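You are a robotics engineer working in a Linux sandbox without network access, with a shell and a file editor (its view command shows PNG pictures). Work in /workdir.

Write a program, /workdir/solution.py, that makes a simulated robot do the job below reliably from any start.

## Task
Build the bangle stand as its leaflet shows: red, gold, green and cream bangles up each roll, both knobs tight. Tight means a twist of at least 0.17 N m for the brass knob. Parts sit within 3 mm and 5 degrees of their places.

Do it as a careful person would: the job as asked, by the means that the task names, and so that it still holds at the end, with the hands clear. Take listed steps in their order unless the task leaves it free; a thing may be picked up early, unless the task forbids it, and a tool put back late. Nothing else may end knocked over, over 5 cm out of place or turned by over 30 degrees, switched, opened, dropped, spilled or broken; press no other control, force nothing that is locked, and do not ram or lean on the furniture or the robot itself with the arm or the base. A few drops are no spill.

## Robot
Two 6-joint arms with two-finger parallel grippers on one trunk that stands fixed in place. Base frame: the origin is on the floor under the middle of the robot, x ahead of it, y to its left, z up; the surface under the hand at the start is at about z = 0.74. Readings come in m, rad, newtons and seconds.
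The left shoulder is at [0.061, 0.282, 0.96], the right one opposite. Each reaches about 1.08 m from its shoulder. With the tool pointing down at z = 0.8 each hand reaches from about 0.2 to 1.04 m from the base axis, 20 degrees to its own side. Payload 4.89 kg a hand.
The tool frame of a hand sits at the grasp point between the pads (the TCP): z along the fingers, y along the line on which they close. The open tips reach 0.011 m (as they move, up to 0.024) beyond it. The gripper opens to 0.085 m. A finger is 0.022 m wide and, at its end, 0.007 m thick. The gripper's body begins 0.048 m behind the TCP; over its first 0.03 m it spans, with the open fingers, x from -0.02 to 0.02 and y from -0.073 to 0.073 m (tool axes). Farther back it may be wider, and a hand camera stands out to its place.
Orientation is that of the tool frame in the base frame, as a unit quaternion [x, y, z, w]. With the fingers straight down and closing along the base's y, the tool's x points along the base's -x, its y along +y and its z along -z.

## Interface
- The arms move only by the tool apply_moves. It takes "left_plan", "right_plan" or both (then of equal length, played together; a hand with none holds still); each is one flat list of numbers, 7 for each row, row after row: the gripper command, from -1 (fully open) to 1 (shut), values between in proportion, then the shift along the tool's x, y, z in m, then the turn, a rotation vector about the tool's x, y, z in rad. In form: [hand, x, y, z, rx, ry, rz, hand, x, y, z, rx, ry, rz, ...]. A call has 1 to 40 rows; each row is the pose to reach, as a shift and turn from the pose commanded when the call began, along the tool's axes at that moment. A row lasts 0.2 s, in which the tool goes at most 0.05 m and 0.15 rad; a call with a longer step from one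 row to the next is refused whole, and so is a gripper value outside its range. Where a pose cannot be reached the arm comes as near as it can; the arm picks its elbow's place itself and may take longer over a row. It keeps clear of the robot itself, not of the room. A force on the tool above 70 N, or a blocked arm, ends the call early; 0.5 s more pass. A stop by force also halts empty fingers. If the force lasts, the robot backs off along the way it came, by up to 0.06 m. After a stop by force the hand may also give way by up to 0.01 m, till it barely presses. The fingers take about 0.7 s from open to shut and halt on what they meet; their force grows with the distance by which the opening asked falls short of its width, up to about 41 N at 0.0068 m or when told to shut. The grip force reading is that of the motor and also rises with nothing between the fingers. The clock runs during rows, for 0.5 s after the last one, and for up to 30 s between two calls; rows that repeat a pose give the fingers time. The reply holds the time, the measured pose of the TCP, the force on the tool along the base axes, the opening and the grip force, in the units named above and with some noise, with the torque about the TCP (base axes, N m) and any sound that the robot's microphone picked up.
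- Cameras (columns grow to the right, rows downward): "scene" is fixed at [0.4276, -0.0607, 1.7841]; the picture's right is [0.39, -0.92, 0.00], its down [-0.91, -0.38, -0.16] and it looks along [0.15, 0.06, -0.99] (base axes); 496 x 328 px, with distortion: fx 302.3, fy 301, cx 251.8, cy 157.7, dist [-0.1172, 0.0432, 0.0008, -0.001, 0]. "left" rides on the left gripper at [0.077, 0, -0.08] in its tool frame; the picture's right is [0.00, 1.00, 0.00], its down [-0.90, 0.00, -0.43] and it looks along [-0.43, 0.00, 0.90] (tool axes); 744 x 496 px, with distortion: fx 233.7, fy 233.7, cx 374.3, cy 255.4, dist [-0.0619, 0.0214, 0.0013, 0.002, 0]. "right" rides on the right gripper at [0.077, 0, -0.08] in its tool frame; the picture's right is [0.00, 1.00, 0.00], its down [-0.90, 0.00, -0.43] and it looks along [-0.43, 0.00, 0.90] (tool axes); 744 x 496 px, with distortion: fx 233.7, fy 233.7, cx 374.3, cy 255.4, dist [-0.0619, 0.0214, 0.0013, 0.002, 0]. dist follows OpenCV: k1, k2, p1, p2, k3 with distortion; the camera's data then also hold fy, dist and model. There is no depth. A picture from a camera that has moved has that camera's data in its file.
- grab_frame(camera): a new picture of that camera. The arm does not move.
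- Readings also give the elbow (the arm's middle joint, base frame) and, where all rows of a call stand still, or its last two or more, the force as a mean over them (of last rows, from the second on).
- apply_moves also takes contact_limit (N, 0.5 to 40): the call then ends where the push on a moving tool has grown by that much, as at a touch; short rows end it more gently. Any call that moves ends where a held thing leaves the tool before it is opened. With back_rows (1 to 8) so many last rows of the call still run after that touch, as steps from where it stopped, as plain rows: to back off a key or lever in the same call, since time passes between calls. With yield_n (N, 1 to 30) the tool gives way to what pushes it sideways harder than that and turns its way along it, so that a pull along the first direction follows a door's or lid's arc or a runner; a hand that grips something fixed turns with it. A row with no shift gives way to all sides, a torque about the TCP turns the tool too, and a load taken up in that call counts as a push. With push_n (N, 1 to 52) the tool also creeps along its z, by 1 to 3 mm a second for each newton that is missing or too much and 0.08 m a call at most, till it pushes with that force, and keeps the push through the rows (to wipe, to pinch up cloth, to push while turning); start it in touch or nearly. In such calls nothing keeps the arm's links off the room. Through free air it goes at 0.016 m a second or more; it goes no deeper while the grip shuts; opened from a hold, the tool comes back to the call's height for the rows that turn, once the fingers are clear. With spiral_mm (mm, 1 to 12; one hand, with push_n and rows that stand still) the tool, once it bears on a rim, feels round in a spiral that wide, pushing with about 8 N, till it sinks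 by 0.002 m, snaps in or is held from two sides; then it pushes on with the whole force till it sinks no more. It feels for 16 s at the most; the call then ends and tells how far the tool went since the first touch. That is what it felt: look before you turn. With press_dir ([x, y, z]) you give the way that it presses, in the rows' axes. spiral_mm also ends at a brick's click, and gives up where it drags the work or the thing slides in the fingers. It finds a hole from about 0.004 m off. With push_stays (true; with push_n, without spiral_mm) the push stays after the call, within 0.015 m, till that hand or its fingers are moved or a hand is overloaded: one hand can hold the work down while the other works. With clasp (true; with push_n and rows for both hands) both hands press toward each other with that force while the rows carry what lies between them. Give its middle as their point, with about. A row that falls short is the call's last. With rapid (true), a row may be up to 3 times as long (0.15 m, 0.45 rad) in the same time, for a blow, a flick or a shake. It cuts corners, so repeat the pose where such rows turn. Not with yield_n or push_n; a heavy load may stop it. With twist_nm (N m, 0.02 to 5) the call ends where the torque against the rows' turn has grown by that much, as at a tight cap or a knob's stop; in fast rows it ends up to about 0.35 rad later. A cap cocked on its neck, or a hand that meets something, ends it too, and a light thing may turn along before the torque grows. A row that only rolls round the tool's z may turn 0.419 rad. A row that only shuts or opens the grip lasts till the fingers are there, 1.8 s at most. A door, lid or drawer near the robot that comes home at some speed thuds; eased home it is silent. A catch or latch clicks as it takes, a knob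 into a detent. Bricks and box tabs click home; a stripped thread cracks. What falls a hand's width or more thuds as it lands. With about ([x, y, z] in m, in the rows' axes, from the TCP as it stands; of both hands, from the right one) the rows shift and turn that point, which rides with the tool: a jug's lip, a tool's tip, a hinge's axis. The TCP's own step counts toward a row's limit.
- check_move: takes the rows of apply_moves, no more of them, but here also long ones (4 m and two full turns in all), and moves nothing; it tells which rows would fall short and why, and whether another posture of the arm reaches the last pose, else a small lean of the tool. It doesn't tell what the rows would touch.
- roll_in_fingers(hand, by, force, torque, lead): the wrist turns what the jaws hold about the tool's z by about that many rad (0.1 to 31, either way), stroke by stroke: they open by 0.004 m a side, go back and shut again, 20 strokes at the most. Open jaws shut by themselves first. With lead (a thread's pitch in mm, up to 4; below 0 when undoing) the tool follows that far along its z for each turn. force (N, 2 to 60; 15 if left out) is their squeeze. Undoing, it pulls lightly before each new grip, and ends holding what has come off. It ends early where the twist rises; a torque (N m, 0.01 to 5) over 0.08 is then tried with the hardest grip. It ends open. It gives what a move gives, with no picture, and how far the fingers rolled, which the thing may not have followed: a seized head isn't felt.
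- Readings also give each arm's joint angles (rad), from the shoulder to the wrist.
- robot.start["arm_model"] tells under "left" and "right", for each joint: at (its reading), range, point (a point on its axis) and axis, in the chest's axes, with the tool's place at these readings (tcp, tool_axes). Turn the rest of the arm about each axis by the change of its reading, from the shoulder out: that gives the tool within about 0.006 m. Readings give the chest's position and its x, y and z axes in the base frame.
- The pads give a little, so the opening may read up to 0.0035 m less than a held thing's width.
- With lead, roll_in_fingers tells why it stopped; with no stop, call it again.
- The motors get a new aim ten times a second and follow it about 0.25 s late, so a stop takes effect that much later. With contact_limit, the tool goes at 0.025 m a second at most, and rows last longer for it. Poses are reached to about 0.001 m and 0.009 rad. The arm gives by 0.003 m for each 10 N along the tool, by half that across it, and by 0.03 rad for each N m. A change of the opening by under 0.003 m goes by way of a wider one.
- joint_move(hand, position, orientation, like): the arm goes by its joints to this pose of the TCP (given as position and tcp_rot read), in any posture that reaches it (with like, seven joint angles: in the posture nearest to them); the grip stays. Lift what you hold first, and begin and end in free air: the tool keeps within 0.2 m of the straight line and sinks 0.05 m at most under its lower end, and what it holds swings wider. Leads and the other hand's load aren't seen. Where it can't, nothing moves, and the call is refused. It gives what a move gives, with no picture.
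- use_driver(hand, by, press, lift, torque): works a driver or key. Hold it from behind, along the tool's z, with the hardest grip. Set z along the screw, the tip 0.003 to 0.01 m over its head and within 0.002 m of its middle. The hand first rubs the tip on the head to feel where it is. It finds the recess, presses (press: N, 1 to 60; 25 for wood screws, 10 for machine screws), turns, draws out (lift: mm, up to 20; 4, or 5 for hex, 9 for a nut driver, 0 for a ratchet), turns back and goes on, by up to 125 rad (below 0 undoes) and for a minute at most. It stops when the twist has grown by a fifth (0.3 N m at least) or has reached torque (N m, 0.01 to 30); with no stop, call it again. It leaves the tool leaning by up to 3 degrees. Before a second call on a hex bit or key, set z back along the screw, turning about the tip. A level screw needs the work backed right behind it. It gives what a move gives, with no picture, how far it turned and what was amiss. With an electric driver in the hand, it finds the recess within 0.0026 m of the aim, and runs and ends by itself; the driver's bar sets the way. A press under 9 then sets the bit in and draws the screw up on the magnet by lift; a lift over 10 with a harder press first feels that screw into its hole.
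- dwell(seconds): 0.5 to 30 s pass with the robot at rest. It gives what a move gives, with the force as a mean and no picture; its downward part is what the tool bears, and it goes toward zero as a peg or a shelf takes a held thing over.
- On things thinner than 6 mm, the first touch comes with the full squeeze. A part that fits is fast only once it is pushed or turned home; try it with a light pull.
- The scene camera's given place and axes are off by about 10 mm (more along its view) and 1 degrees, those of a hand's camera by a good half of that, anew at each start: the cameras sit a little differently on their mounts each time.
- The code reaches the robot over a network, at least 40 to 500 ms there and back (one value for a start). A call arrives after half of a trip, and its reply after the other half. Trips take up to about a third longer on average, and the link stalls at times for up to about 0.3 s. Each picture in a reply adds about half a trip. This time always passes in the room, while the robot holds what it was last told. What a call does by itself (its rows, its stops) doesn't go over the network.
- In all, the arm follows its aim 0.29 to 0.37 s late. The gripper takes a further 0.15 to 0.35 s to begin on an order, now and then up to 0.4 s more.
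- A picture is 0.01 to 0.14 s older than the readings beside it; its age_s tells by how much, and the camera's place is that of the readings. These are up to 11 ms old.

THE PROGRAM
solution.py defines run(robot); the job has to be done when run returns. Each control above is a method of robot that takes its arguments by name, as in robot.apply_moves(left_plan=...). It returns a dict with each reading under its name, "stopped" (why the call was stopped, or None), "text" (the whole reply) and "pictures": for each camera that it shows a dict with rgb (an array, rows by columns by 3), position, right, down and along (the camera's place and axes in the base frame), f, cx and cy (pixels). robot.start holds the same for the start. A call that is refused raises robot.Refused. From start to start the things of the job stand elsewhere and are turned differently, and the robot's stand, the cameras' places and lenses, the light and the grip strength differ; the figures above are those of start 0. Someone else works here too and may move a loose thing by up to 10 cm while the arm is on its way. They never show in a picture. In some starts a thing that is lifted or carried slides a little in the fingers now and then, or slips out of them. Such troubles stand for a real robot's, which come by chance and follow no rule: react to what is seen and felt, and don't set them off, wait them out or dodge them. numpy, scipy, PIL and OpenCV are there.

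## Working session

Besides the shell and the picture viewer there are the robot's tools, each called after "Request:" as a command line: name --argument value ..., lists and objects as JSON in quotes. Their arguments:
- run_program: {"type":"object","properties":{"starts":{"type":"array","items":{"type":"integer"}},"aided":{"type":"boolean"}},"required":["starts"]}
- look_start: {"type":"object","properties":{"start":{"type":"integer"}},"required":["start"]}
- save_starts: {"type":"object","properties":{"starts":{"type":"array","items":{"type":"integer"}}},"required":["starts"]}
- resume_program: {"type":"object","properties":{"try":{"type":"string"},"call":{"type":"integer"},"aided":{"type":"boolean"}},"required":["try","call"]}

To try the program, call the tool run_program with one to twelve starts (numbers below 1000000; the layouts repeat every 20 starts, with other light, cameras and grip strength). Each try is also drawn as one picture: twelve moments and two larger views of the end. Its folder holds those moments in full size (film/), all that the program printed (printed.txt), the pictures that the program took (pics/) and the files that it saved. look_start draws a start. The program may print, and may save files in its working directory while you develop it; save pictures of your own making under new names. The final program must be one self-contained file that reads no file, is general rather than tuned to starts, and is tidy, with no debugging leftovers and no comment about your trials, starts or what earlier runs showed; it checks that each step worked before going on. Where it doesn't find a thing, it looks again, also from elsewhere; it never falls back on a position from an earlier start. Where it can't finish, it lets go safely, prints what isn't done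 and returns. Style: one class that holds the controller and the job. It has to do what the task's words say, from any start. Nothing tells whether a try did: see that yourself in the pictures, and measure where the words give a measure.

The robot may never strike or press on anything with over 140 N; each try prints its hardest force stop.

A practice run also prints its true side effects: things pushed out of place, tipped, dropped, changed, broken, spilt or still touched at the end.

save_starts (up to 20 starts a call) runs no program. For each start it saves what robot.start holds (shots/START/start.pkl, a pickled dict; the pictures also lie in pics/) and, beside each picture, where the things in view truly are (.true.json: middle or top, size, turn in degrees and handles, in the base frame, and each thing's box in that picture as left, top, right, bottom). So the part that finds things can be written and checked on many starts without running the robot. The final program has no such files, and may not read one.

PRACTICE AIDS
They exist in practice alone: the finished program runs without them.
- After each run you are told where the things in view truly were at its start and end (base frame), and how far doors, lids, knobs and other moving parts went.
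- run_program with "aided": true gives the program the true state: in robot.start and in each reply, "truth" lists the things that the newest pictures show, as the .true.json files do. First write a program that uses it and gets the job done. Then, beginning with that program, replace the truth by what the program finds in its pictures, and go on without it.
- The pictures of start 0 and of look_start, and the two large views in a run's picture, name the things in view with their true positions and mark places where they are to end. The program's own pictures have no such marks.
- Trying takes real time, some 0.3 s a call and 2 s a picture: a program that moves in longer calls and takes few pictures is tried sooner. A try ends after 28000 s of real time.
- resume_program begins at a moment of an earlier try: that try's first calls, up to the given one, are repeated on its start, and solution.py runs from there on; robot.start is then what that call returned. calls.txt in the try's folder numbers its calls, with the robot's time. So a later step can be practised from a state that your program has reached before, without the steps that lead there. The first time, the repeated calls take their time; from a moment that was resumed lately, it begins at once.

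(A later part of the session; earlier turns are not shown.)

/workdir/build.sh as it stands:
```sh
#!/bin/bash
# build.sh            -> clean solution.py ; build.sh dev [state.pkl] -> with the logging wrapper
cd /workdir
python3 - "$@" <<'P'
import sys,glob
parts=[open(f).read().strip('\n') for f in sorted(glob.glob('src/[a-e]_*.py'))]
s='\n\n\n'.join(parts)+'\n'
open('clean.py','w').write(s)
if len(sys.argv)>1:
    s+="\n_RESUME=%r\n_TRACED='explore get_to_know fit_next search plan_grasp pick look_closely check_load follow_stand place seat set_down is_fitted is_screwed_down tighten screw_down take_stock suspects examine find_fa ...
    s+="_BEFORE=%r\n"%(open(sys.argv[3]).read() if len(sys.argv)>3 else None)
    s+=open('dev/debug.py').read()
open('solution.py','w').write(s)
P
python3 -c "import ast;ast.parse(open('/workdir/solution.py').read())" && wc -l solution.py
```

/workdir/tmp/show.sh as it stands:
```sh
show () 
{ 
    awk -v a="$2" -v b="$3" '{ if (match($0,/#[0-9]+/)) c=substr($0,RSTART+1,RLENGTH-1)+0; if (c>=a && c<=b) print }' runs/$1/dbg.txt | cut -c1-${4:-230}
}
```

Request:
resume_program --try "032_start40" --call 389 --aided true

```text
start 40: the program ran to its end; ended at 938 s after 59 calls; force stops 0; side effects: none; picture: runs/033_start40/film.png
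truly, at the start (base frame, m): granite base middle [0.681, 0.056, 0.802], turned -85.0 degrees; bangle middle [0.429, 0.21, 0.747], turned -108.0 degrees; bangle middle [0.712, -0.156, 0.747], turned 144.0 degrees; bangle middle [0.774, -0.299, 0.747], turned 118.0 degrees; bangle middle [0.792, -0.05, 0.747], turned 94.0 degrees; bangle middle [0.679, 0.283, 0.747], turned 172.0 degrees; bangle middle [0.562, -0.263, 0.747], turned 33.0 degrees; bangle middle [0.552, 0.131, 0.747], turned -78.0 degrees; bangle middle [0.8, 0.14, 0.747], turned -110.0 degrees; flocked roll middle [0.539, 0.264, 0.779], turned 170.0 degrees; flocked roll middle [0.816, -0.157, 0.779], turned 10.0 degrees; carrying bar middle [0.533, -0.031, 0.746], turned -110.0 degrees; brass knob middle [0.783, 0.304, 0.751], turned 158.0 degrees; brass knob middle [0.561, -0.15, 0.751], turned 160.0 degrees; clamp screw middle [0.67, -0.405, 0.754], turned 90.0 degrees; clamp screw middle [0.67, -0.435, 0.754], turned 90.0 degrees
truly, at the end (base frame, m): granite base middle [0.681, 0.056, 0.802], turned -85.0 degrees; bangle middle [0.676, 0.107, 0.769], turned -101.0 degrees; bangle middle [0.686, 0.004, 0.769], turned 145.0 degrees; bangle middle [0.678, 0.107, 0.783], turned -137.0 degrees; bangle middle [0.686, 0.004, 0.783], turned 79.0 degrees; bangle middle [0.677, 0.109, 0.797], turned -151.0 degrees; bangle middle [0.686, 0.003, 0.797], turned 32.0 degrees; bangle middle [0.677, 0.109, 0.811], turned -78.0 degrees; bangle middle [0.685, 0.005, 0.811], turned -82.0 degrees; flocked roll middle [0.677, 0.108, 0.801], turned 143.0 degrees; flocked roll middle [0.686, 0.004, 0.801], turned 8.0 degrees; carrying bar middle [0.682, 0.055, 0.846], turned -85.0 degrees; brass knob middle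 [0.783, 0.304, 0.751], turned 158.0 degrees; brass knob middle [0.561, -0.15, 0.751], turned 160.0 degrees; desk board middle [0.46, -0.565, 0.755], turned -90.0 degrees; leg clamp middle [0.62, -0.457, 0.744], turned 0.0 degrees
cpu 19 clock 937.8 left 0
```

```bash
cd /workdir; python3 tmp/rec.py 033 | cut -c1-250; source tmp/show.sh; show 033_start40 10 22 200 | grep -E "apply|lift"
```

```text
== 033_start40
     #11 p3 bar at [569, -32, 13] tilt 89 score 0.95 | true carrying bar err [-0, -0, -1] tilt 90 | #20 p3 lift_fallen = False
     #30 p7 bar at [551, -27, 5] tilt 4 score 0.97 | true carrying bar err [0, -0, -1] tilt 0
      #10 t=826.0 apply r n=12  p=[553.9, -62.5, 180.0] F=[0.2, 0.5, 1.0] T=[0.02, 0.0, 0.02] gap=0.0403 0.1  
  > lift_fallen {kind=bar pose=P(569.0 -32.4 12.6|74.5 -0.1 89.1) score=0.9454 arm=right view=view} []
    #12 t=831.8 apply r n=2  p=[553.9, -62.5, 179.9] F=[0.8, 0.5, 0.3] T=[-0.01, 0.0, 0.0] gap=0.0445 0.1  
    #13 t=833.4 apply r n=4  p=[555.0, -63.6, 216.6] F=[0.1, 0.6, 0.4] T=[0.01, -0.01, 0.02] gap=0.0445 0.1  
    #14 t=835.1 apply r n=4  p=[568.9, -32.9, 215.7] F=[0.5, 1.3, 0.1] T=[-0.03, 0.02, 0.01] gap=0.0445 0.0  
    #15 t=840.8 apply r n=13 {'contact_limit': 8} p=[567.9, -31.6, 90.6] F=[-0.1, -0.3, 0.0] T=[-0.01, -0.02, 0.02] gap=0.0445 0.0  
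    #16 t=842.2 apply r n=3  p=[569.0, -31.6, 89.3] F=[-0.2, -0.3, -0.4] T=[-0.02, -0.01, 0.0] gap=0.0445 0.0  
    #17 t=843.6 apply r n=3  p=[569.0, -32.6, 90.5] F=[-0.8, 0.6, 0.1] T=[-0.02, -0.04, 0.0] gap=0.0445 0.0  
    #18 t=846.4 apply r n=5 {'contact_limit': 8} p=[570.2, -33.0, 40.5] F=[-1.2, -0.7, 0.0] T=[-0.03, 0.02, 0.0] gap=0.0445 0.1  
    #19 t=848.8 apply r n=5 {'contact_limit': 8} p=[530.0, -22.4, 40.7] F=[0.1, -0.7, -1.1] T=[0.0, 0.0, -0.01] gap=0.0445 0.1  
    #20 t=851.2 apply r n=8  p=[529.4, -21.8, 216.5] F=[1.1, 0.1, 0.2] T=[0.04, 0.0, 0.0] gap=0.0445 0.1  
  < lift_fallen = False
    #21 t=854.5 apply r n=12  p=[587.2, -32.2, 279.3] F=[0.5, 0.3, 0.7] T=[-0.04, 0.02, 0.04] gap=0.0445 0.1  
```

```bash
cd /workdir; (echo "SEED=5; CHANCES=dict(roll=0.55,bangle=0.12,bar=0.55,knob=0.55)"; cat dev/drops.py) > dev/b2.py; ./build.sh dev - dev/b2.py
```

```text
1678 solution.py
```

Request:
run_program --starts '[44,45,46,47,48,49]' --aided true

```text
start 44: the program ran to its end; ended at 1912 s after 817 calls; force stops 0; side effects: bg knob1 was dropped, not set down; bg knob0 was dropped, not set down; picture: runs/034_start44/film.png
truly, at the start (base frame, m): granite base middle [0.585, 0.005, 0.802], turned -91.0 degrees; bangle middle [0.381, 0.041, 0.747], turned -13.0 degrees; bangle middle [0.372, -0.089, 0.747], turned -25.0 degrees; bangle middle [0.699, -0.294, 0.747], turned 74.0 degrees; bangle middle [0.578, 0.174, 0.747], turned 165.0 degrees; bangle middle [0.472, 0.179, 0.747], turned -171.0 degrees; bangle middle [0.557, -0.173, 0.747], turned 111.0 degrees; bangle middle [0.439, -0.248, 0.747], turned 154.0 degrees; bangle middle [0.701, 0.132, 0.747], turned 20.0 degrees; flocked roll middle [0.694, 0.027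, 0.779], turned -54.0 degrees; flocked roll middle [0.685, -0.136, 0.779], turned -98.0 degrees; carrying bar middle [0.5, 0.01, 0.746], turned -88.0 degrees; brass knob middle [0.481, 0.278, 0.751], turned -126.0 degrees; brass knob middle [0.453, -0.323, 0.751], turned 138.0 degrees; duster middle [0.533, 0.434, 0.746], its own corners [[0.451, 0.349, 0.744], [0.611, 0.355, 0.741], [0.599, 0.513, 0.743], [0.445, 0.508, 0.741]], 80% lying open; bangle leaflet middle [0.873, 0.036, 0.873], turned -90.0 degrees
truly, at the end (base frame, m): granite base middle [0.585, 0.005, 0.802], turned -91.0 degrees; bangle middle [0.586, 0.057, 0.769], turned -13.0 degrees; bangle middle [0.584, -0.047, 0.769], turned -27.0 degrees; bangle middle [0.584, -0.046, 0.783], turned 76.0 degrees; bangle middle [0.585, 0.057, 0.783], turned -168.0 degrees; bangle middle [0.585, 0.058, 0.797], turned 134.0 degrees; bangle middle [0.584, -0.048, 0.797], turned 151.0 degrees; bangle middle [0.583, -0.047, 0.811], turned 154.0 degrees; bangle middle [0.585, 0.056, 0.811], turned 34.0 degrees; flocked roll middle [0.585, 0.057, 0.801], turned -68.0 degrees; flocked roll middle [0.584, -0.048, 0.801], turned -98.0 degrees; carrying bar middle [0.585, 0.006, 0.846], turned 89.0 degrees; brass knob middle [0.439, 0.051, 0.751], turned -105.0 degrees; brass knob middle [0.441, -0.152, 0.753], turned -180.0 degrees; leg clamp middle [0.52, -0.455, 0.744], turned 0.0 degrees; leg clamp middle [0.52, -0.507, 0.744], turned 0.0 degrees
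Stopped: the knob could not be fitted. Not done: knob, knob
cpu 76 clock 1911.8 left 2

start 45: the program ran to its end; ended at 1206 s after 637 calls; force stops 0; side effects: bg knob0 was dropped, not set down; bg roll0 was dropped, not set down; picture: runs/034_start45/film.png
truly, at the start (base frame, m): granite base middle [0.699, 0.055, 0.802], turned -91.0 degrees; bangle middle [0.877, 0.325, 0.747], turned -46.0 degrees; bangle middle [0.787, -0.134, 0.747], turned -47.0 degrees; bangle middle [0.524, -0.06, 0.747], turned 46.0 degrees; bangle middle [0.527, 0.177, 0.747], turned -143.0 degrees; bangle middle [0.685, 0.226, 0.747], turned 176.0 degrees; bangle middle [0.742, -0.23, 0.747], turned 11.0 degrees; bangle middle [0.554, -0.16, 0.747], turned 165.0 degrees; bangle middle [0.7, 0.334, 0.747], turned -165.0 degrees; flocked roll middle [0.607, 0.341, 0.779], turned 129.0 degrees; flocked roll middle [0.806, 0.107, 0.779], turned -61.0 degrees; carrying bar middle [0.494, 0.071, 0.746], turned 171.0 degrees; brass knob middle [0.761, 0.25, 0.751], turned -112.0 degrees; brass knob middle [0.786, -0.045, 0.751], turned 154.0 degrees; duster middle [0.632, 0.484, 0.746], its own corners [[0.551, 0.4, 0.744], [0.711, 0.405, 0.741], [0.699, 0.563, 0.743], [0.544, 0.558, 0.741]], 80% lying open; rag tray middle [0.8, 0.48, 0.757], turned -90.0 degrees
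truly, at the end (base frame, m): granite base middle [0.699, 0.055, 0.802], turned -91.0 degrees; bangle middle [0.7, 0.106, 0.769], turned -22.0 degrees; bangle middle [0.697, 0.002, 0.769], turned -49.0 degrees; bangle middle [0.697, 0.002, 0.783], turned 49.0 degrees; bangle middle [0.699, 0.107, 0.783], turned -144.0 degrees; bangle middle [0.7, 0.106, 0.797], turned -89.0 degrees; bangle middle [0.698, 0.003, 0.797], turned 38.0 degrees; bangle middle [0.697, 0.002, 0.811], turned 165.0 degrees; bangle middle [0.7, 0.106, 0.811], turned -152.0 degrees; flocked roll middle [0.7, 0.107, 0.801], turned -154.0 degrees; flocked roll middle [0.698, 0.002, 0.801], turned -34.0 degrees; carrying bar middle [0.699, 0.054, 0.846], turned -92.0 degrees; brass knob middle [0.697, 0.003, 0.87], turned 144.0 degrees; brass knob middle [0.7, 0.107, 0.87], turned 127.0 degrees; desk board middle [0.46, -0.565, 0.755], turned -90.0 degrees; leg clamp middle [0.62, -0.457, 0.744], turned 0.0 degrees
cpu 96 clock 1205.7 left 0

start 46: the program ran to its end; ended at 1236 s after 553 calls; force stops 0; side effects: none; picture: runs/034_start46/film.png
truly, at the start (base frame, m): granite base middle [0.737, 0.065, 0.802], turned -92.0 degrees; bangle middle [0.574, 0.24, 0.747], turned -147.0 degrees; bangle middle [0.653, -0.204, 0.747], turned 75.0 degrees; bangle middle [0.876, -0.223, 0.747], turned -24.0 degrees; bangle middle [0.638, 0.344, 0.747], turned 93.0 degrees; bangle middle [0.668, 0.216, 0.747], turned 177.0 degrees; bangle middle [0.548, -0.057, 0.747], turned 4.0 degrees; bangle middle [0.593, 0.121, 0.747], turned 122.0 degrees; bangle middle [0.846, 0.262, 0.747], turned 19.0 degrees; flocked roll middle [0.88, 0.075, 0.779], turned -20.0 degrees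; flocked roll middle [0.745, -0.141, 0.779], turned -33.0 degrees; carrying bar middle [0.577, 0.011, 0.746], turned 1.0 degrees; brass knob middle [0.836, 0.159, 0.751], turned 51.0 degrees; brass knob middle [0.831, 0.008, 0.751], turned 96.0 degrees; leg clamp middle [0.67, -0.405, 0.744], turned 0.0 degrees; clamp screw middle [0.72, -0.405, 0.754], turned 90.0 degrees
truly, at the end (base frame, m): granite base middle [0.737, 0.064, 0.802], turned -92.0 degrees; bangle middle [0.74, 0.117, 0.769], turned -151.0 degrees; bangle middle [0.734, 0.013, 0.769], turned -100.0 degrees; bangle middle [0.735, 0.012, 0.783], turned -25.0 degrees; bangle middle [0.74, 0.116, 0.783], turned 26.0 degrees; bangle middle [0.739, 0.116, 0.797], turned 138.0 degrees; bangle middle [0.735, 0.012, 0.797], turned 100.0 degrees; bangle middle [0.739, 0.116, 0.811], turned 122.0 degrees; bangle middle [0.737, 0.012, 0.811], turned 20.0 degrees; flocked roll middle [0.739, 0.116, 0.801], turned -116.0 degrees; flocked roll middle [0.735, 0.012, 0.801], turned -33.0 degrees; carrying bar middle [0.738, 0.064, 0.846], turned 88.0 degrees; brass knob middle [0.739, 0.116, 0.87], turned -19.0 degrees; brass knob middle [0.735, 0.012, 0.87], turned 129.0 degrees; desk board middle [0.51, -0.565, 0.755], turned -90.0 degrees; leg clamp middle [0.67, -0.457, 0.744], turned 0.0 degrees
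cpu 111 clock 1235.5 left 0

start 47: the program ran to its end; ended at 1462 s after 729 calls; force stops 0; side effects: bg roll0 was dropped, not set down; bg knob1 was dropped, not set down; picture: runs/034_start47/film.png
truly, at the start (base frame, m): granite base middle [0.562, -0.114, 0.802], turned -102.0 degrees; bangle middle [0.38, -0.045, 0.747], turned -66.0 degrees; bangle middle [0.717, -0.455, 0.747], turned 54.0 degrees; bangle middle [0.709, -0.332, 0.747], turned -62.0 degrees; bangle middle [0.606, 0.099, 0.747], turned 178.0 degrees; bangle middle [0.432, -0.15, 0.747], turned 178.0 degrees; bangle middle [0.376, -0.254, 0.747], turned 54.0 degrees; bangle middle [0.495, -0.287, 0.747], turned 177.0 degrees; bangle middle [0.574, 0.181, 0.747], turned -87.0 degrees; flocked roll middle [0.701, -0.074, 0.779], turned -6.0 degrees; flocked roll middle [0.684, -0.219, 0.779], turned 49.0 degrees; carrying bar middle [0.427, 0.101, 0.746], turned -114.0 degrees; brass knob middle [0.534, 0.057, 0.751], turned 69.0 degrees; brass knob middle [0.579, -0.407, 0.751], turned 160.0 degrees; clamp screw middle [0.57, -0.555, 0.754], turned 90.0 degrees; clamp screw middle [0.57, -0.585, 0.754], turned 90.0 degrees
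truly, at the end (base frame, m): granite base middle [0.562, -0.114, 0.802], turned -102.0 degrees; bangle middle [0.573, -0.063, 0.769], turned -66.0 degrees; bangle middle [0.551, -0.165, 0.769], turned 96.0 degrees; bangle middle [0.55, -0.165, 0.783], turned -63.0 degrees; bangle middle [0.573, -0.064, 0.783], turned -168.0 degrees; bangle middle [0.573, -0.063, 0.797], turned 180.0 degrees; bangle middle [0.551, -0.164, 0.797], turned 53.0 degrees; bangle middle [0.551, -0.165, 0.811], turned 178.0 degrees; bangle middle [0.574, -0.062, 0.811], turned -155.0 degrees; flocked roll middle [0.574, -0.063, 0.801], turned 2.0 degrees; flocked roll middle [0.552, -0.164, 0.801], turned 68.0 degrees; carrying bar middle [0.563, -0.114, 0.846], turned -102.0 degrees; brass knob middle [0.573, -0.063, 0.87], turned -26.0 degrees; brass knob middle [0.551, -0.164, 0.87], turned -65.0 degrees; sleeved shaft middle [0.5, 0.519, 0.746], turned -88.0 degrees; socket handle middle [0.555, 0.502, 0.751], turned 87.0 degrees
cpu 108 clock 1461.8 left 0

start 48: the program ran to its end; ended at 2192 s after 1015 calls; force stops 0; side effects: bg knob1 was dropped, not set down; bg roll1 was dropped, not set down; bg knob0 was dropped, not set down; picture: runs/034_start48/film.png
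truly, at the start (base frame, m): granite base middle [0.645, -0.037, 0.802], turned 10.0 degrees; bangle middle [0.517, 0.247, 0.747], turned 88.0 degrees; bangle middle [0.631, -0.203, 0.747], turned 124.0 degrees; bangle middle [0.331, -0.217, 0.747], turned -28.0 degrees; bangle middle [0.757, 0.228, 0.747], turned -166.0 degrees; bangle middle [0.399, 0.197, 0.747], turned 163.0 degrees; bangle middle [0.609, -0.346, 0.747], turned 52.0 degrees; bangle middle [0.518, -0.24, 0.747], turned -30.0 degrees; bangle middle [0.633, 0.205, 0.747], turned -113.0 degrees; flocked roll middle [0.648, 0.086, 0.779], turned -19.0 degrees; flocked roll middle [0.758, -0.34, 0.779], turned -94.0 degrees; carrying bar middle [0.451, -0.064, 0.746], turned -127.0 degrees; brass knob middle [0.896, 0.223, 0.751], turned -160.0 degrees; brass knob middle [0.52, -0.323, 0.751], turned 167.0 degrees; clamp screw middle [0.57, -0.505, 0.754], turned 90.0 degrees; leg clamp middle [0.52, -0.505, 0.744], turned 0.0 degrees
truly, at the end (base frame, m): granite base middle [0.645, -0.036, 0.802], turned 10.0 degrees; bangle middle [0.594, -0.046, 0.769], turned 21.0 degrees; bangle middle [0.697, -0.027, 0.769], turned 102.0 degrees; bangle middle [0.596, -0.044, 0.783], turned -44.0 degrees; bangle middle [0.696, -0.027, 0.783], turned 179.0 degrees; bangle middle [0.696, -0.027, 0.797], turned -116.0 degrees; bangle middle [0.594, -0.046, 0.797], turned 11.0 degrees; bangle middle [0.593, -0.045, 0.811], turned -30.0 degrees; bangle middle [0.695, -0.027, 0.811], turned -137.0 degrees; flocked roll middle [0.696, -0.027, 0.801], turned -18.0 degrees; flocked roll middle [0.594, -0.045, 0.801], turned -136.0 degrees; carrying bar middle [0.644, -0.037, 0.846], turned -169.0 degrees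; brass knob middle [0.764, -0.061, 0.753], turned 140.0 degrees; brass knob middle [0.594, -0.046, 0.87], turned 170.0 degrees; leg clamp middle [0.52, -0.505, 0.744], turned 0.0 degrees; duster middle [0.532, 0.384, 0.746], its own corners [[0.451, 0.3, 0.744], [0.611, 0.305, 0.741], [0.599, 0.463, 0.743], [0.444, 0.458, 0.741]], 80% lying open
Stopped: the knob could not be fitted. Not done: knob
cpu 267 clock 2192.3 left 1

start 49: the program ran to its end; ended at 2016 s after 834 calls; force stops 0; side effects: none; picture: runs/034_start49/film.png
truly, at the start (base frame, m): granite base middle [0.613, 0.059, 0.802], turned -90.0 degrees; bangle middle [0.456, 0.32, 0.747], turned -99.0 degrees; bangle middle [0.593, -0.137, 0.747], turned 112.0 degrees; bangle middle [0.456, -0.294, 0.747], turned 68.0 degrees; bangle middle [0.381, -0.093, 0.747], turned 42.0 degrees; bangle middle [0.556, 0.239, 0.747], turned 116.0 degrees; bangle middle [0.41, 0.09, 0.747], turned 129.0 degrees; bangle middle [0.562, -0.258, 0.747], turned 69.0 degrees; bangle middle [0.705, 0.255, 0.747], turned -7.0 degrees; flocked roll middle [0.803, 0.327, 0.779], turned -95.0 degrees; flocked roll middle [0.7, -0.263, 0.779], turned -148.0 degrees; carrying bar middle [0.72, 0.029, 0.746], turned 112.0 degrees; brass knob middle [0.527, 0.164, 0.751], turned 6.0 degrees; brass knob middle [0.473, -0.038, 0.751], turned -170.0 degrees; duster middle [0.533, 0.484, 0.746], its own corners [[0.451, 0.399, 0.744], [0.611, 0.405, 0.741], [0.599, 0.563, 0.743], [0.445, 0.558, 0.741]], 80% lying open; rag tray middle [0.7, 0.48, 0.757], turned -90.0 degrees
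truly, at the end (base frame, m): granite base middle [0.613, 0.059, 0.802], turned -90.0 degrees; bangle middle [0.614, 0.111, 0.769], turned -101.0 degrees; bangle middle [0.613, 0.006, 0.769], turned 111.0 degrees; bangle middle [0.614, 0.006, 0.783], turned 67.0 degrees; bangle middle [0.614, 0.111, 0.783], turned 45.0 degrees; bangle middle [0.614, 0.111, 0.797], turned 142.0 degrees; bangle middle [0.615, 0.005, 0.797], turned -153.0 degrees; bangle middle [0.613, 0.005, 0.811], turned 68.0 degrees; bangle middle [0.613, 0.112, 0.811], turned -6.0 degrees; flocked roll middle [0.613, 0.111, 0.801], turned -81.0 degrees; flocked roll middle [0.613, 0.007, 0.801], turned -153.0 degrees; carrying bar middle [0.663, 0.072, 0.767], turned -161.0 degrees; brass knob middle [0.527, 0.164, 0.751], turned 6.0 degrees; brass knob middle [0.473, -0.038, 0.751], turned -170.0 degrees; leg clamp middle [0.52, -0.457, 0.744], turned 0.0 degrees; leg clamp middle [0.52, -0.405, 0.744], turned 0.0 degrees
Stopped: the bar could not be fitted. Not done: bar, knob, knob
cpu 359 clock 2016.4 left 3
```

```bash
cd /workdir; python3 tmp/rec.py 034 | sed 's/| #[0-9]* p[0-9]* examine = None/x/g; s/true [a-z ]*err/e/; s/ score//' | cut -c1-230
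```

```text
== 034_start44
 #309 knob drop p=[583.8, 60.4, 167.7]
     #329 p83 knob at [436, 246, 10] tilt 179 0.98 | e [0, 0, -1] tilt 180
     #354 p87 knob at [435, 131, 12] tilt 88 0.90 | e [0, -0, -1] tilt 90
     #378 p91 knob at [444, 133, 12] tilt 3 1.00 | e [-0, 0, 1] tilt 0
 #392 knob drop p=[451.2, -323.9, 215.1]
     #410 p102 knob at [510, -318, 10] tilt 179 0.99 | e [0, -0, -1] tilt 180
     #434 p106 knob at [440, -150, 14] tilt 89 0.89 | e [-1, -0, -0] tilt 90
     #461 p110 knob at [441, -150, 12] tilt 2 0.98 | e [-0, -0, 1] tilt 0
 #475 knob drop p=[443.5, 132.2, 214.6]
     #493 p121 knob at [445, 132, 12] tilt 3 1.00 | e [-0, -0, 1] tilt 0
 #508 knob drop p=[588.3, -48.4, 168.5]
     #529 p133 knob at [431, -415, 13] tilt 89 0.83 | e [-0, -0, -1] tilt 90
     #551 p137 knob at [441, -149, 13] tilt 90 0.90 | e [0, -1, 0] tilt 90
     #577 p141 knob at [442, -149, 12] tilt 3 0.98 | e [-0, 0, 1] tilt 0
 #592 knob drop p=[574.3, 63.1, 215.3]
     #610 p152 knob at [508, 93, 13] tilt 88 0.88 | e [-0, 0, -1] tilt 90
     #633 p156 knob at [443, 153, 13] tilt 89 0.89 | e [0, -0, -1] tilt 90
     #657 p160 knob at [442, 51, 12] tilt 3 0.98 | e [-0, 0, 1] tilt 0
 #672 knob drop p=[582.9, -46.9, 190.0]
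     #691 p171 knob at [521, -17, 14] tilt 86 0.92 | e [-3, 1, 1] tilt 60
     #716 p175 knob at [441, -151, 11] tilt 2 0.81 | e [-0, 1, -2] tilt 63
 #731 knob drop p=[561.2, 56.0, 213.9]
     #750 p186 knob at [564, 359, 13] tilt 85 0.73 | e [-0, -0, -1] tilt 90
     #775 p190 knob at [440, 150, 12] tilt 88 0.90 | e [-0, 1, -1] tilt 90
     #801 p194 knob at [439, 51, 12] tilt 3 0.99 | e [0, 0, 1] tilt 0 | #814 p196 pick = None
== 034_start45
 #57 roll drop p=[700.2, 107.1, 200.2] | #62 p21 seat = False
 #63 roll SLIP p=[700.2, 107.4, 135.1] | #64 p22 check_load = False
 #109 red drop p=[700.5, 106.2, 163.8] | #115 p35 seat = False | #117 p36 check_load = False
 #320 bar drop p=[493.7, 70.7, 214.6]
     #338 p85 bar at [496, 69, 6] tilt 2 0.98 | e [-1, 0, -0] tilt 0
 #351 bar drop p=[497.2, 68.7, 216.8]
     #369 p96 bar at [497, 69, 6] tilt 2 0.98 | e [-0, 0, -0] tilt 0
 #383 bar drop p=[667.7, 57.7, 214.4]
     #401 p107 bar at [605, 74, 6] tilt 5 0.97 | e [0, 0, 0] tilt 180 | #428 p113 pick = None
 #442 knob drop p=[696.9, 109.5, 168.6]
     #462 p124 knob at [787, -45, 12] tilt 4 0.90 | e [1, 0, 1] tilt 0
 #474 knob drop p=[787.1, -47.3, 212.9]
     #493 p135 knob at [786, -44, 12] tilt 4 0.92 | e [0, -0, 1] tilt 0 | #497 p136 pick = None
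 #510 knob drop p=[386.1, -96.0, 215.5]
     #528 p148 knob at [408, -140, 14] tilt 88 0.80 | e [-0, -0, 0] tilt 90
     #553 p152 knob at [500, -51, 14] tilt 92 0.86 | e [0, -0, -0] tilt 90
     #577 p156 knob at [498, -52, 13] tilt 3 0.97 | e [0, -0, 2] tilt 0 | #608 p165 pick = None
== 034_start46
 #53 roll drop p=[877.7, 76.3, 214.5]
     #71 p28 roll at [912, 195, 25] tilt 90 0.96 | e [-0, -0, -0] tilt 90 | #79 p28 lift_fallen = False
     #89 p32 roll at [912, 195, 24] tilt 90 0.95 | e [-0, -0, -1] tilt 90 | #95 p32 lift_fallen = False
     #106 p36 roll at [912, 195, 25] tilt 90 0.95 | e [-0, -0, -0] tilt 90
     #131 p40 roll at [460, 131, 38] tilt 0 0.99 | e [1, 0, -1] tilt 0
 #194 red drop p=[574.1, 239.2, 215.2]
     #212 p63 bangle at [571, 239, 7] tilt 3 0.84 | e [-1, 0, 0] tilt 0
 #227 red drop p=[736.1, 13.1, 159.9]
     #250 p74 bangle at [710, -60, 18] tilt 24 0.96 | e [0, -0, 0] tilt 23
     #274 p78 bangle at [441, -170, 7] tilt 2 0.91 | e [1, -0, 0] tilt 0
 #518 knob drop p=[735.2, 12.7, 169.7] | #519 p130 seat = False
== 034_start47
 | #47 p19 pick = None | #49 p20 pick = None
 #63 roll drop p=[550.3, -164.5, 199.7] | #66 p24 seat = False
 #67 roll SLIP p=[548.8, -166.0, 170.8] | #68 p25 check_load = False
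 #87 roll drop p=[650.1, -143.6, 215.8]
     #105 p39 roll at [679, -278, 24] tilt 90 0.96 | e [1, -0, -0] tilt 90
     #127 p43 roll at [661, -229, 24] tilt 90 0.96 | e [-0, -0, -0] tilt 90
     #154 p47 roll at [662, -237, 38] tilt 0 0.97 | e [0, 0, -1] tilt 0
 #167 roll drop p=[660.7, -235.9, 214.4]
     #185 p58 roll at [655, -236, 38] tilt 0 0.97 | e [-0, -0, -1] tilt 0
 #420 bar drop p=[561.6, -115.0, 192.5]
     #440 p114 bar at [422, -26, 5] tilt 4 0.97 | e [0, 0, -1] tilt 0
 #501 knob drop p=[549.8, -164.1, 167.1]
     #521 p135 knob at [417, -140, 10] tilt 179 0.98 | e [-0, -0, -1] tilt 180
     #545 p139 knob at [441, -12, 13] tilt 90 0.90 | e [0, 1, -1] tilt 90
     #571 p143 knob at [439, 7, 12] tilt 2 1.00 | e [0, -0, 1] tilt 0
 #585 knob drop p=[499.0, -85.2, 216.0]
     #604 p154 knob at [465, -33, 12] tilt 2 0.97 | e [-0, 0, 1] tilt 0
 #618 knob drop p=[551.5, -162.7, 167.7] x
     #649 p169 knob at [314, -33, 11] tilt 179 0.99 | e [-0, 1, -0] tilt 180
     #676 p173 knob at [439, 47, 13] tilt 89 0.90 | e [-0, 1, -1] tilt 90
     #703 p177 knob at [440, 52, 12] tilt 2 1.00 | e [0, 0, 1] tilt 0
== 034_start48
 #78 roll drop p=[757.3, -340.4, 215.1]
     #96 p33 roll at [755, -341, 39] tilt 0 0.97 | e [0, -0, -0] tilt 0
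 #110 roll drop p=[675.4, -193.6, 215.0]
     #128 p44 roll at [709, -510, 24] tilt 90 0.97 | e [0, 0, -1] tilt 90 | #134 p44 lift_fallen = False
     #144 p48 roll at [709, -510, 25] tilt 90 0.97 | e [0, 0, -0] tilt 90 | #149 p48 lift_fallen = False
     #159 p52 roll at [709, -510, 25] tilt 90 0.96 | e [0, 0, -0] tilt 90
     #185 p56 roll at [517, 110, 25] tilt 90 0.96 | e [-0, 0, 0] tilt 90
     #207 p60 roll at [520, 110, 24] tilt 90 0.98 | e [-0, -0, 0] tilt 90
     #232 p64 roll at [521, 110, 24] tilt 90 0.97 | e [-0, 0, 0] tilt 90
     #254 p68 roll at [518, 109, 24] tilt 90 0.97 | e [0, 0, -0] tilt 90
     #276 p72 roll at [520, 110, 24] tilt 90 0.97 | e [-0, 0, 0] tilt 90
     #326 p88 roll at [520, 111, 24] tilt 90 0.98 | e [0, -0, -0] tilt 90
     #349 p92 roll at [519, 116, 38] tilt 0 0.98 | e [0, 0, -1] tilt 0
 #363 roll drop p=[594.3, -45.4, 199.3]
     #383 p103 roll at [581, -18, 61] tilt 0 0.89 | e [-0, 0, -0] tilt 0
     #406 p107 roll at [520, 111, 39] tilt 0 0.98 | e [-1, -0, -0] tilt 0
 #418 roll SLIP p=[520.4, 112.1, 211.4] | #421 p111 check_load = False
     #442 p119 roll at [520, 111, 39] tilt 0 0.98 | e [-0, 0, -0] tilt 0
 #456 roll drop p=[593.8, -46.0, 201.3]
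     #477 p130 roll at [534, 52, 25] tilt 90 0.98 | e [-0, 0, -0] tilt 90
     #500 p134 roll at [521, 116, 38] tilt 0 0.98 | e [0, -1, -1] tilt 0
 #597 gold SLIP p=[593.7, -45.1, 161.7]
 #660 cream drop p=[694.7, -27.6, 161.9]
 #724 knob drop p=[694.7, -27.2, 168.9] x x x x
     #788 p212 knob at [764, -57, 12] tilt 8 0.71 | e [0, 0, -1] tilt 61 | #794 p212 lift_fallen = False x x x x x x x | #889 p246 find_fallen = None
 #903 knob drop p=[587.6, -76.3, 216.6]
     #921 p257 knob at [563, -169, 12] tilt 2 1.00 | e [-0, -0, 1] tilt 0 | #959 p267 pick = None | #965 p269 pick = None | #975 p271 pick = None | #983 p273 pick = None | #989 p275 pick = None | #995 p277 pick = None | #1005 p279
== 034_start49
 #54 roll drop p=[613.5, 111.3, 202.2] x
     #86 p33 roll at [607, 251, 31] tilt 110 0.93 | e [0, -1, -1] tilt 109
     #108 p37 roll at [440, 209, 23] tilt 90 0.96 | e [0, -0, -1] tilt 90
     #134 p41 roll at [442, 217, 38] tilt 0 0.98 | e [1, -0, -1] tilt 0
 #148 roll drop p=[701.1, -262.1, 215.6]
     #166 p52 roll at [699, -263, 38] tilt 0 0.97 | e [0, -0, -1] tilt 0
 #181 roll drop p=[584.5, 128.5, 215.3]
     #199 p63 roll at [480, 192, 38] tilt 0 0.97 | e [1, 0, -1] tilt 0
 #237 roll drop p=[612.6, 111.3, 216.3]
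     #255 p79 roll at [406, 247, 24] tilt 91 0.95 | e [-0, -0, -1] tilt 90
 #262 out of reach | #263 p79 lift_fallen = False
     #273 p83 roll at [406, 247, 24] tilt 91 0.95 | e [-0, -0, -1] tilt 90
     #297 p87 roll at [437, 213, 23] tilt 90 0.96 | e [0, -0, -2] tilt 90
     #320 p91 roll at [441, 212, 37] tilt 0 0.98 | e [1, -1, -2] tilt 0
 #333 roll drop p=[439.5, 213.7, 215.2]
     #351 p102 roll at [443, 212, 38] tilt 1 0.98 | e [-0, 0, -1] tilt 0
 #432 gold drop p=[380.1, -93.2, 215.0]
     #450 p128 bangle at [382, -94, 8] tilt 2 0.92 | e [0, 0, 1] tilt 0
 #580 cream drop p=[604.7, -26.6, 215.4]
     #598 p164 bangle at [578, -154, 7] tilt 1 0.93 | e [0, -0, 0] tilt 0
 #640 bar drop p=[687.9, 35.8, 215.7]
     #658 p180 bar at [706, 31, 5] tilt 7 0.90 | e [-1, -0, -1] tilt 0
 #673 bar drop p=[644.7, 47.5, 215.9] x x x x x x x x | #780 p224 find_fallen = None | #798 p231 pick = None | #805 p233 pick = None | #811 p235 pick = None | #818 p237 pick = None | #824 p239 pick = None | #831 p241 pick = None
```

```bash
cd /workdir; ls; ls src dev tmp | head -100; cat build.sh; wc -l src/*
```

```text
build.sh
clean.py
dev
pics
runs
shots
solution.py
src
start0
tmp
dev:
b1.py
b2.py
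b3.py
b4.py
debug.py
drops.py
drops2.py
e10.py
e2.py
e3.py
e4.py
e5.py
e6.py
e7.py
e8.py
e9.py
lib0.py

src:
a_head.py
b_vision.py
c_parts.py
d_room.py
e_job.py

tmp:
a.png
b.png
cal0.py
cal011.pkl
cal012.pkl
cal0r.npy
cal1.py
cal2.py
data.py
e1.py
e2.py
e3.py
e4.py
e5.py
e6.py
ed.py
exp.py
g0.py
geo.py
l.py
ld.py
leaf005.png
leaf008.png
mont.py
mounts.pkl
rec.py
scenes0.png
scenes1.png
show.sh
src_before_recovery
summ.py
survey.py
t1.py
t10.py
t11.py
t12.py
t13.py
t14.py
t15.py
t16.py
t17.py
t18.py
t19.py
t2.py
t20.py
t21.py
t22.py
t23.py
t24.py
t25.py
t25b.py
t26.py
t27.py
t28.py
t3.py
t4.py
t5.py
t6.py
t7.py
t8.py
t9.py
tq.py
truth.py
v.py
vis0.py
x0.npy
#!/bin/bash
# build.sh            -> clean solution.py ; build.sh dev [state.pkl] -> with the logging wrapper
cd /workdir
python3 - "$@" <<'P'
import sys,glob
parts=[open(f).read().strip('\n') for f in sorted(glob.glob('src/[a-e]_*.py'))]
s='\n\n\n'.join(parts)+'\n'
open('clean.py','w').write(s)
if len(sys.argv)>1:
    s+="\n_RESUME=%r\n_TRACED='explore get_to_know fit_next search plan_grasp pick look_closely check_load follow_stand place seat set_down is_fitted is_screwed_down tighten screw_down take_stock suspects examine find_fallen lift_fallen retrieve'.split()\n"%(sys.argv[2] if len(sys.argv)>2 and sys.argv[2]!='-' else None)
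    s+="_BEFORE=%r\n"%(open(sys.argv[3]).read() if len(sys.argv)>3 else None)
    s+=open('dev/debug.py').read()
open('solution.py','w').write(s)
P
python3 -c "import ast;ast.parse(open('/workdir/solution.py').read())" && wc -l solution.py
  177 src/a_head.py
  397 src/b_vision.py
  138 src/c_parts.py
   84 src/d_room.py
  763 src/e_job.py
 1559 total
```

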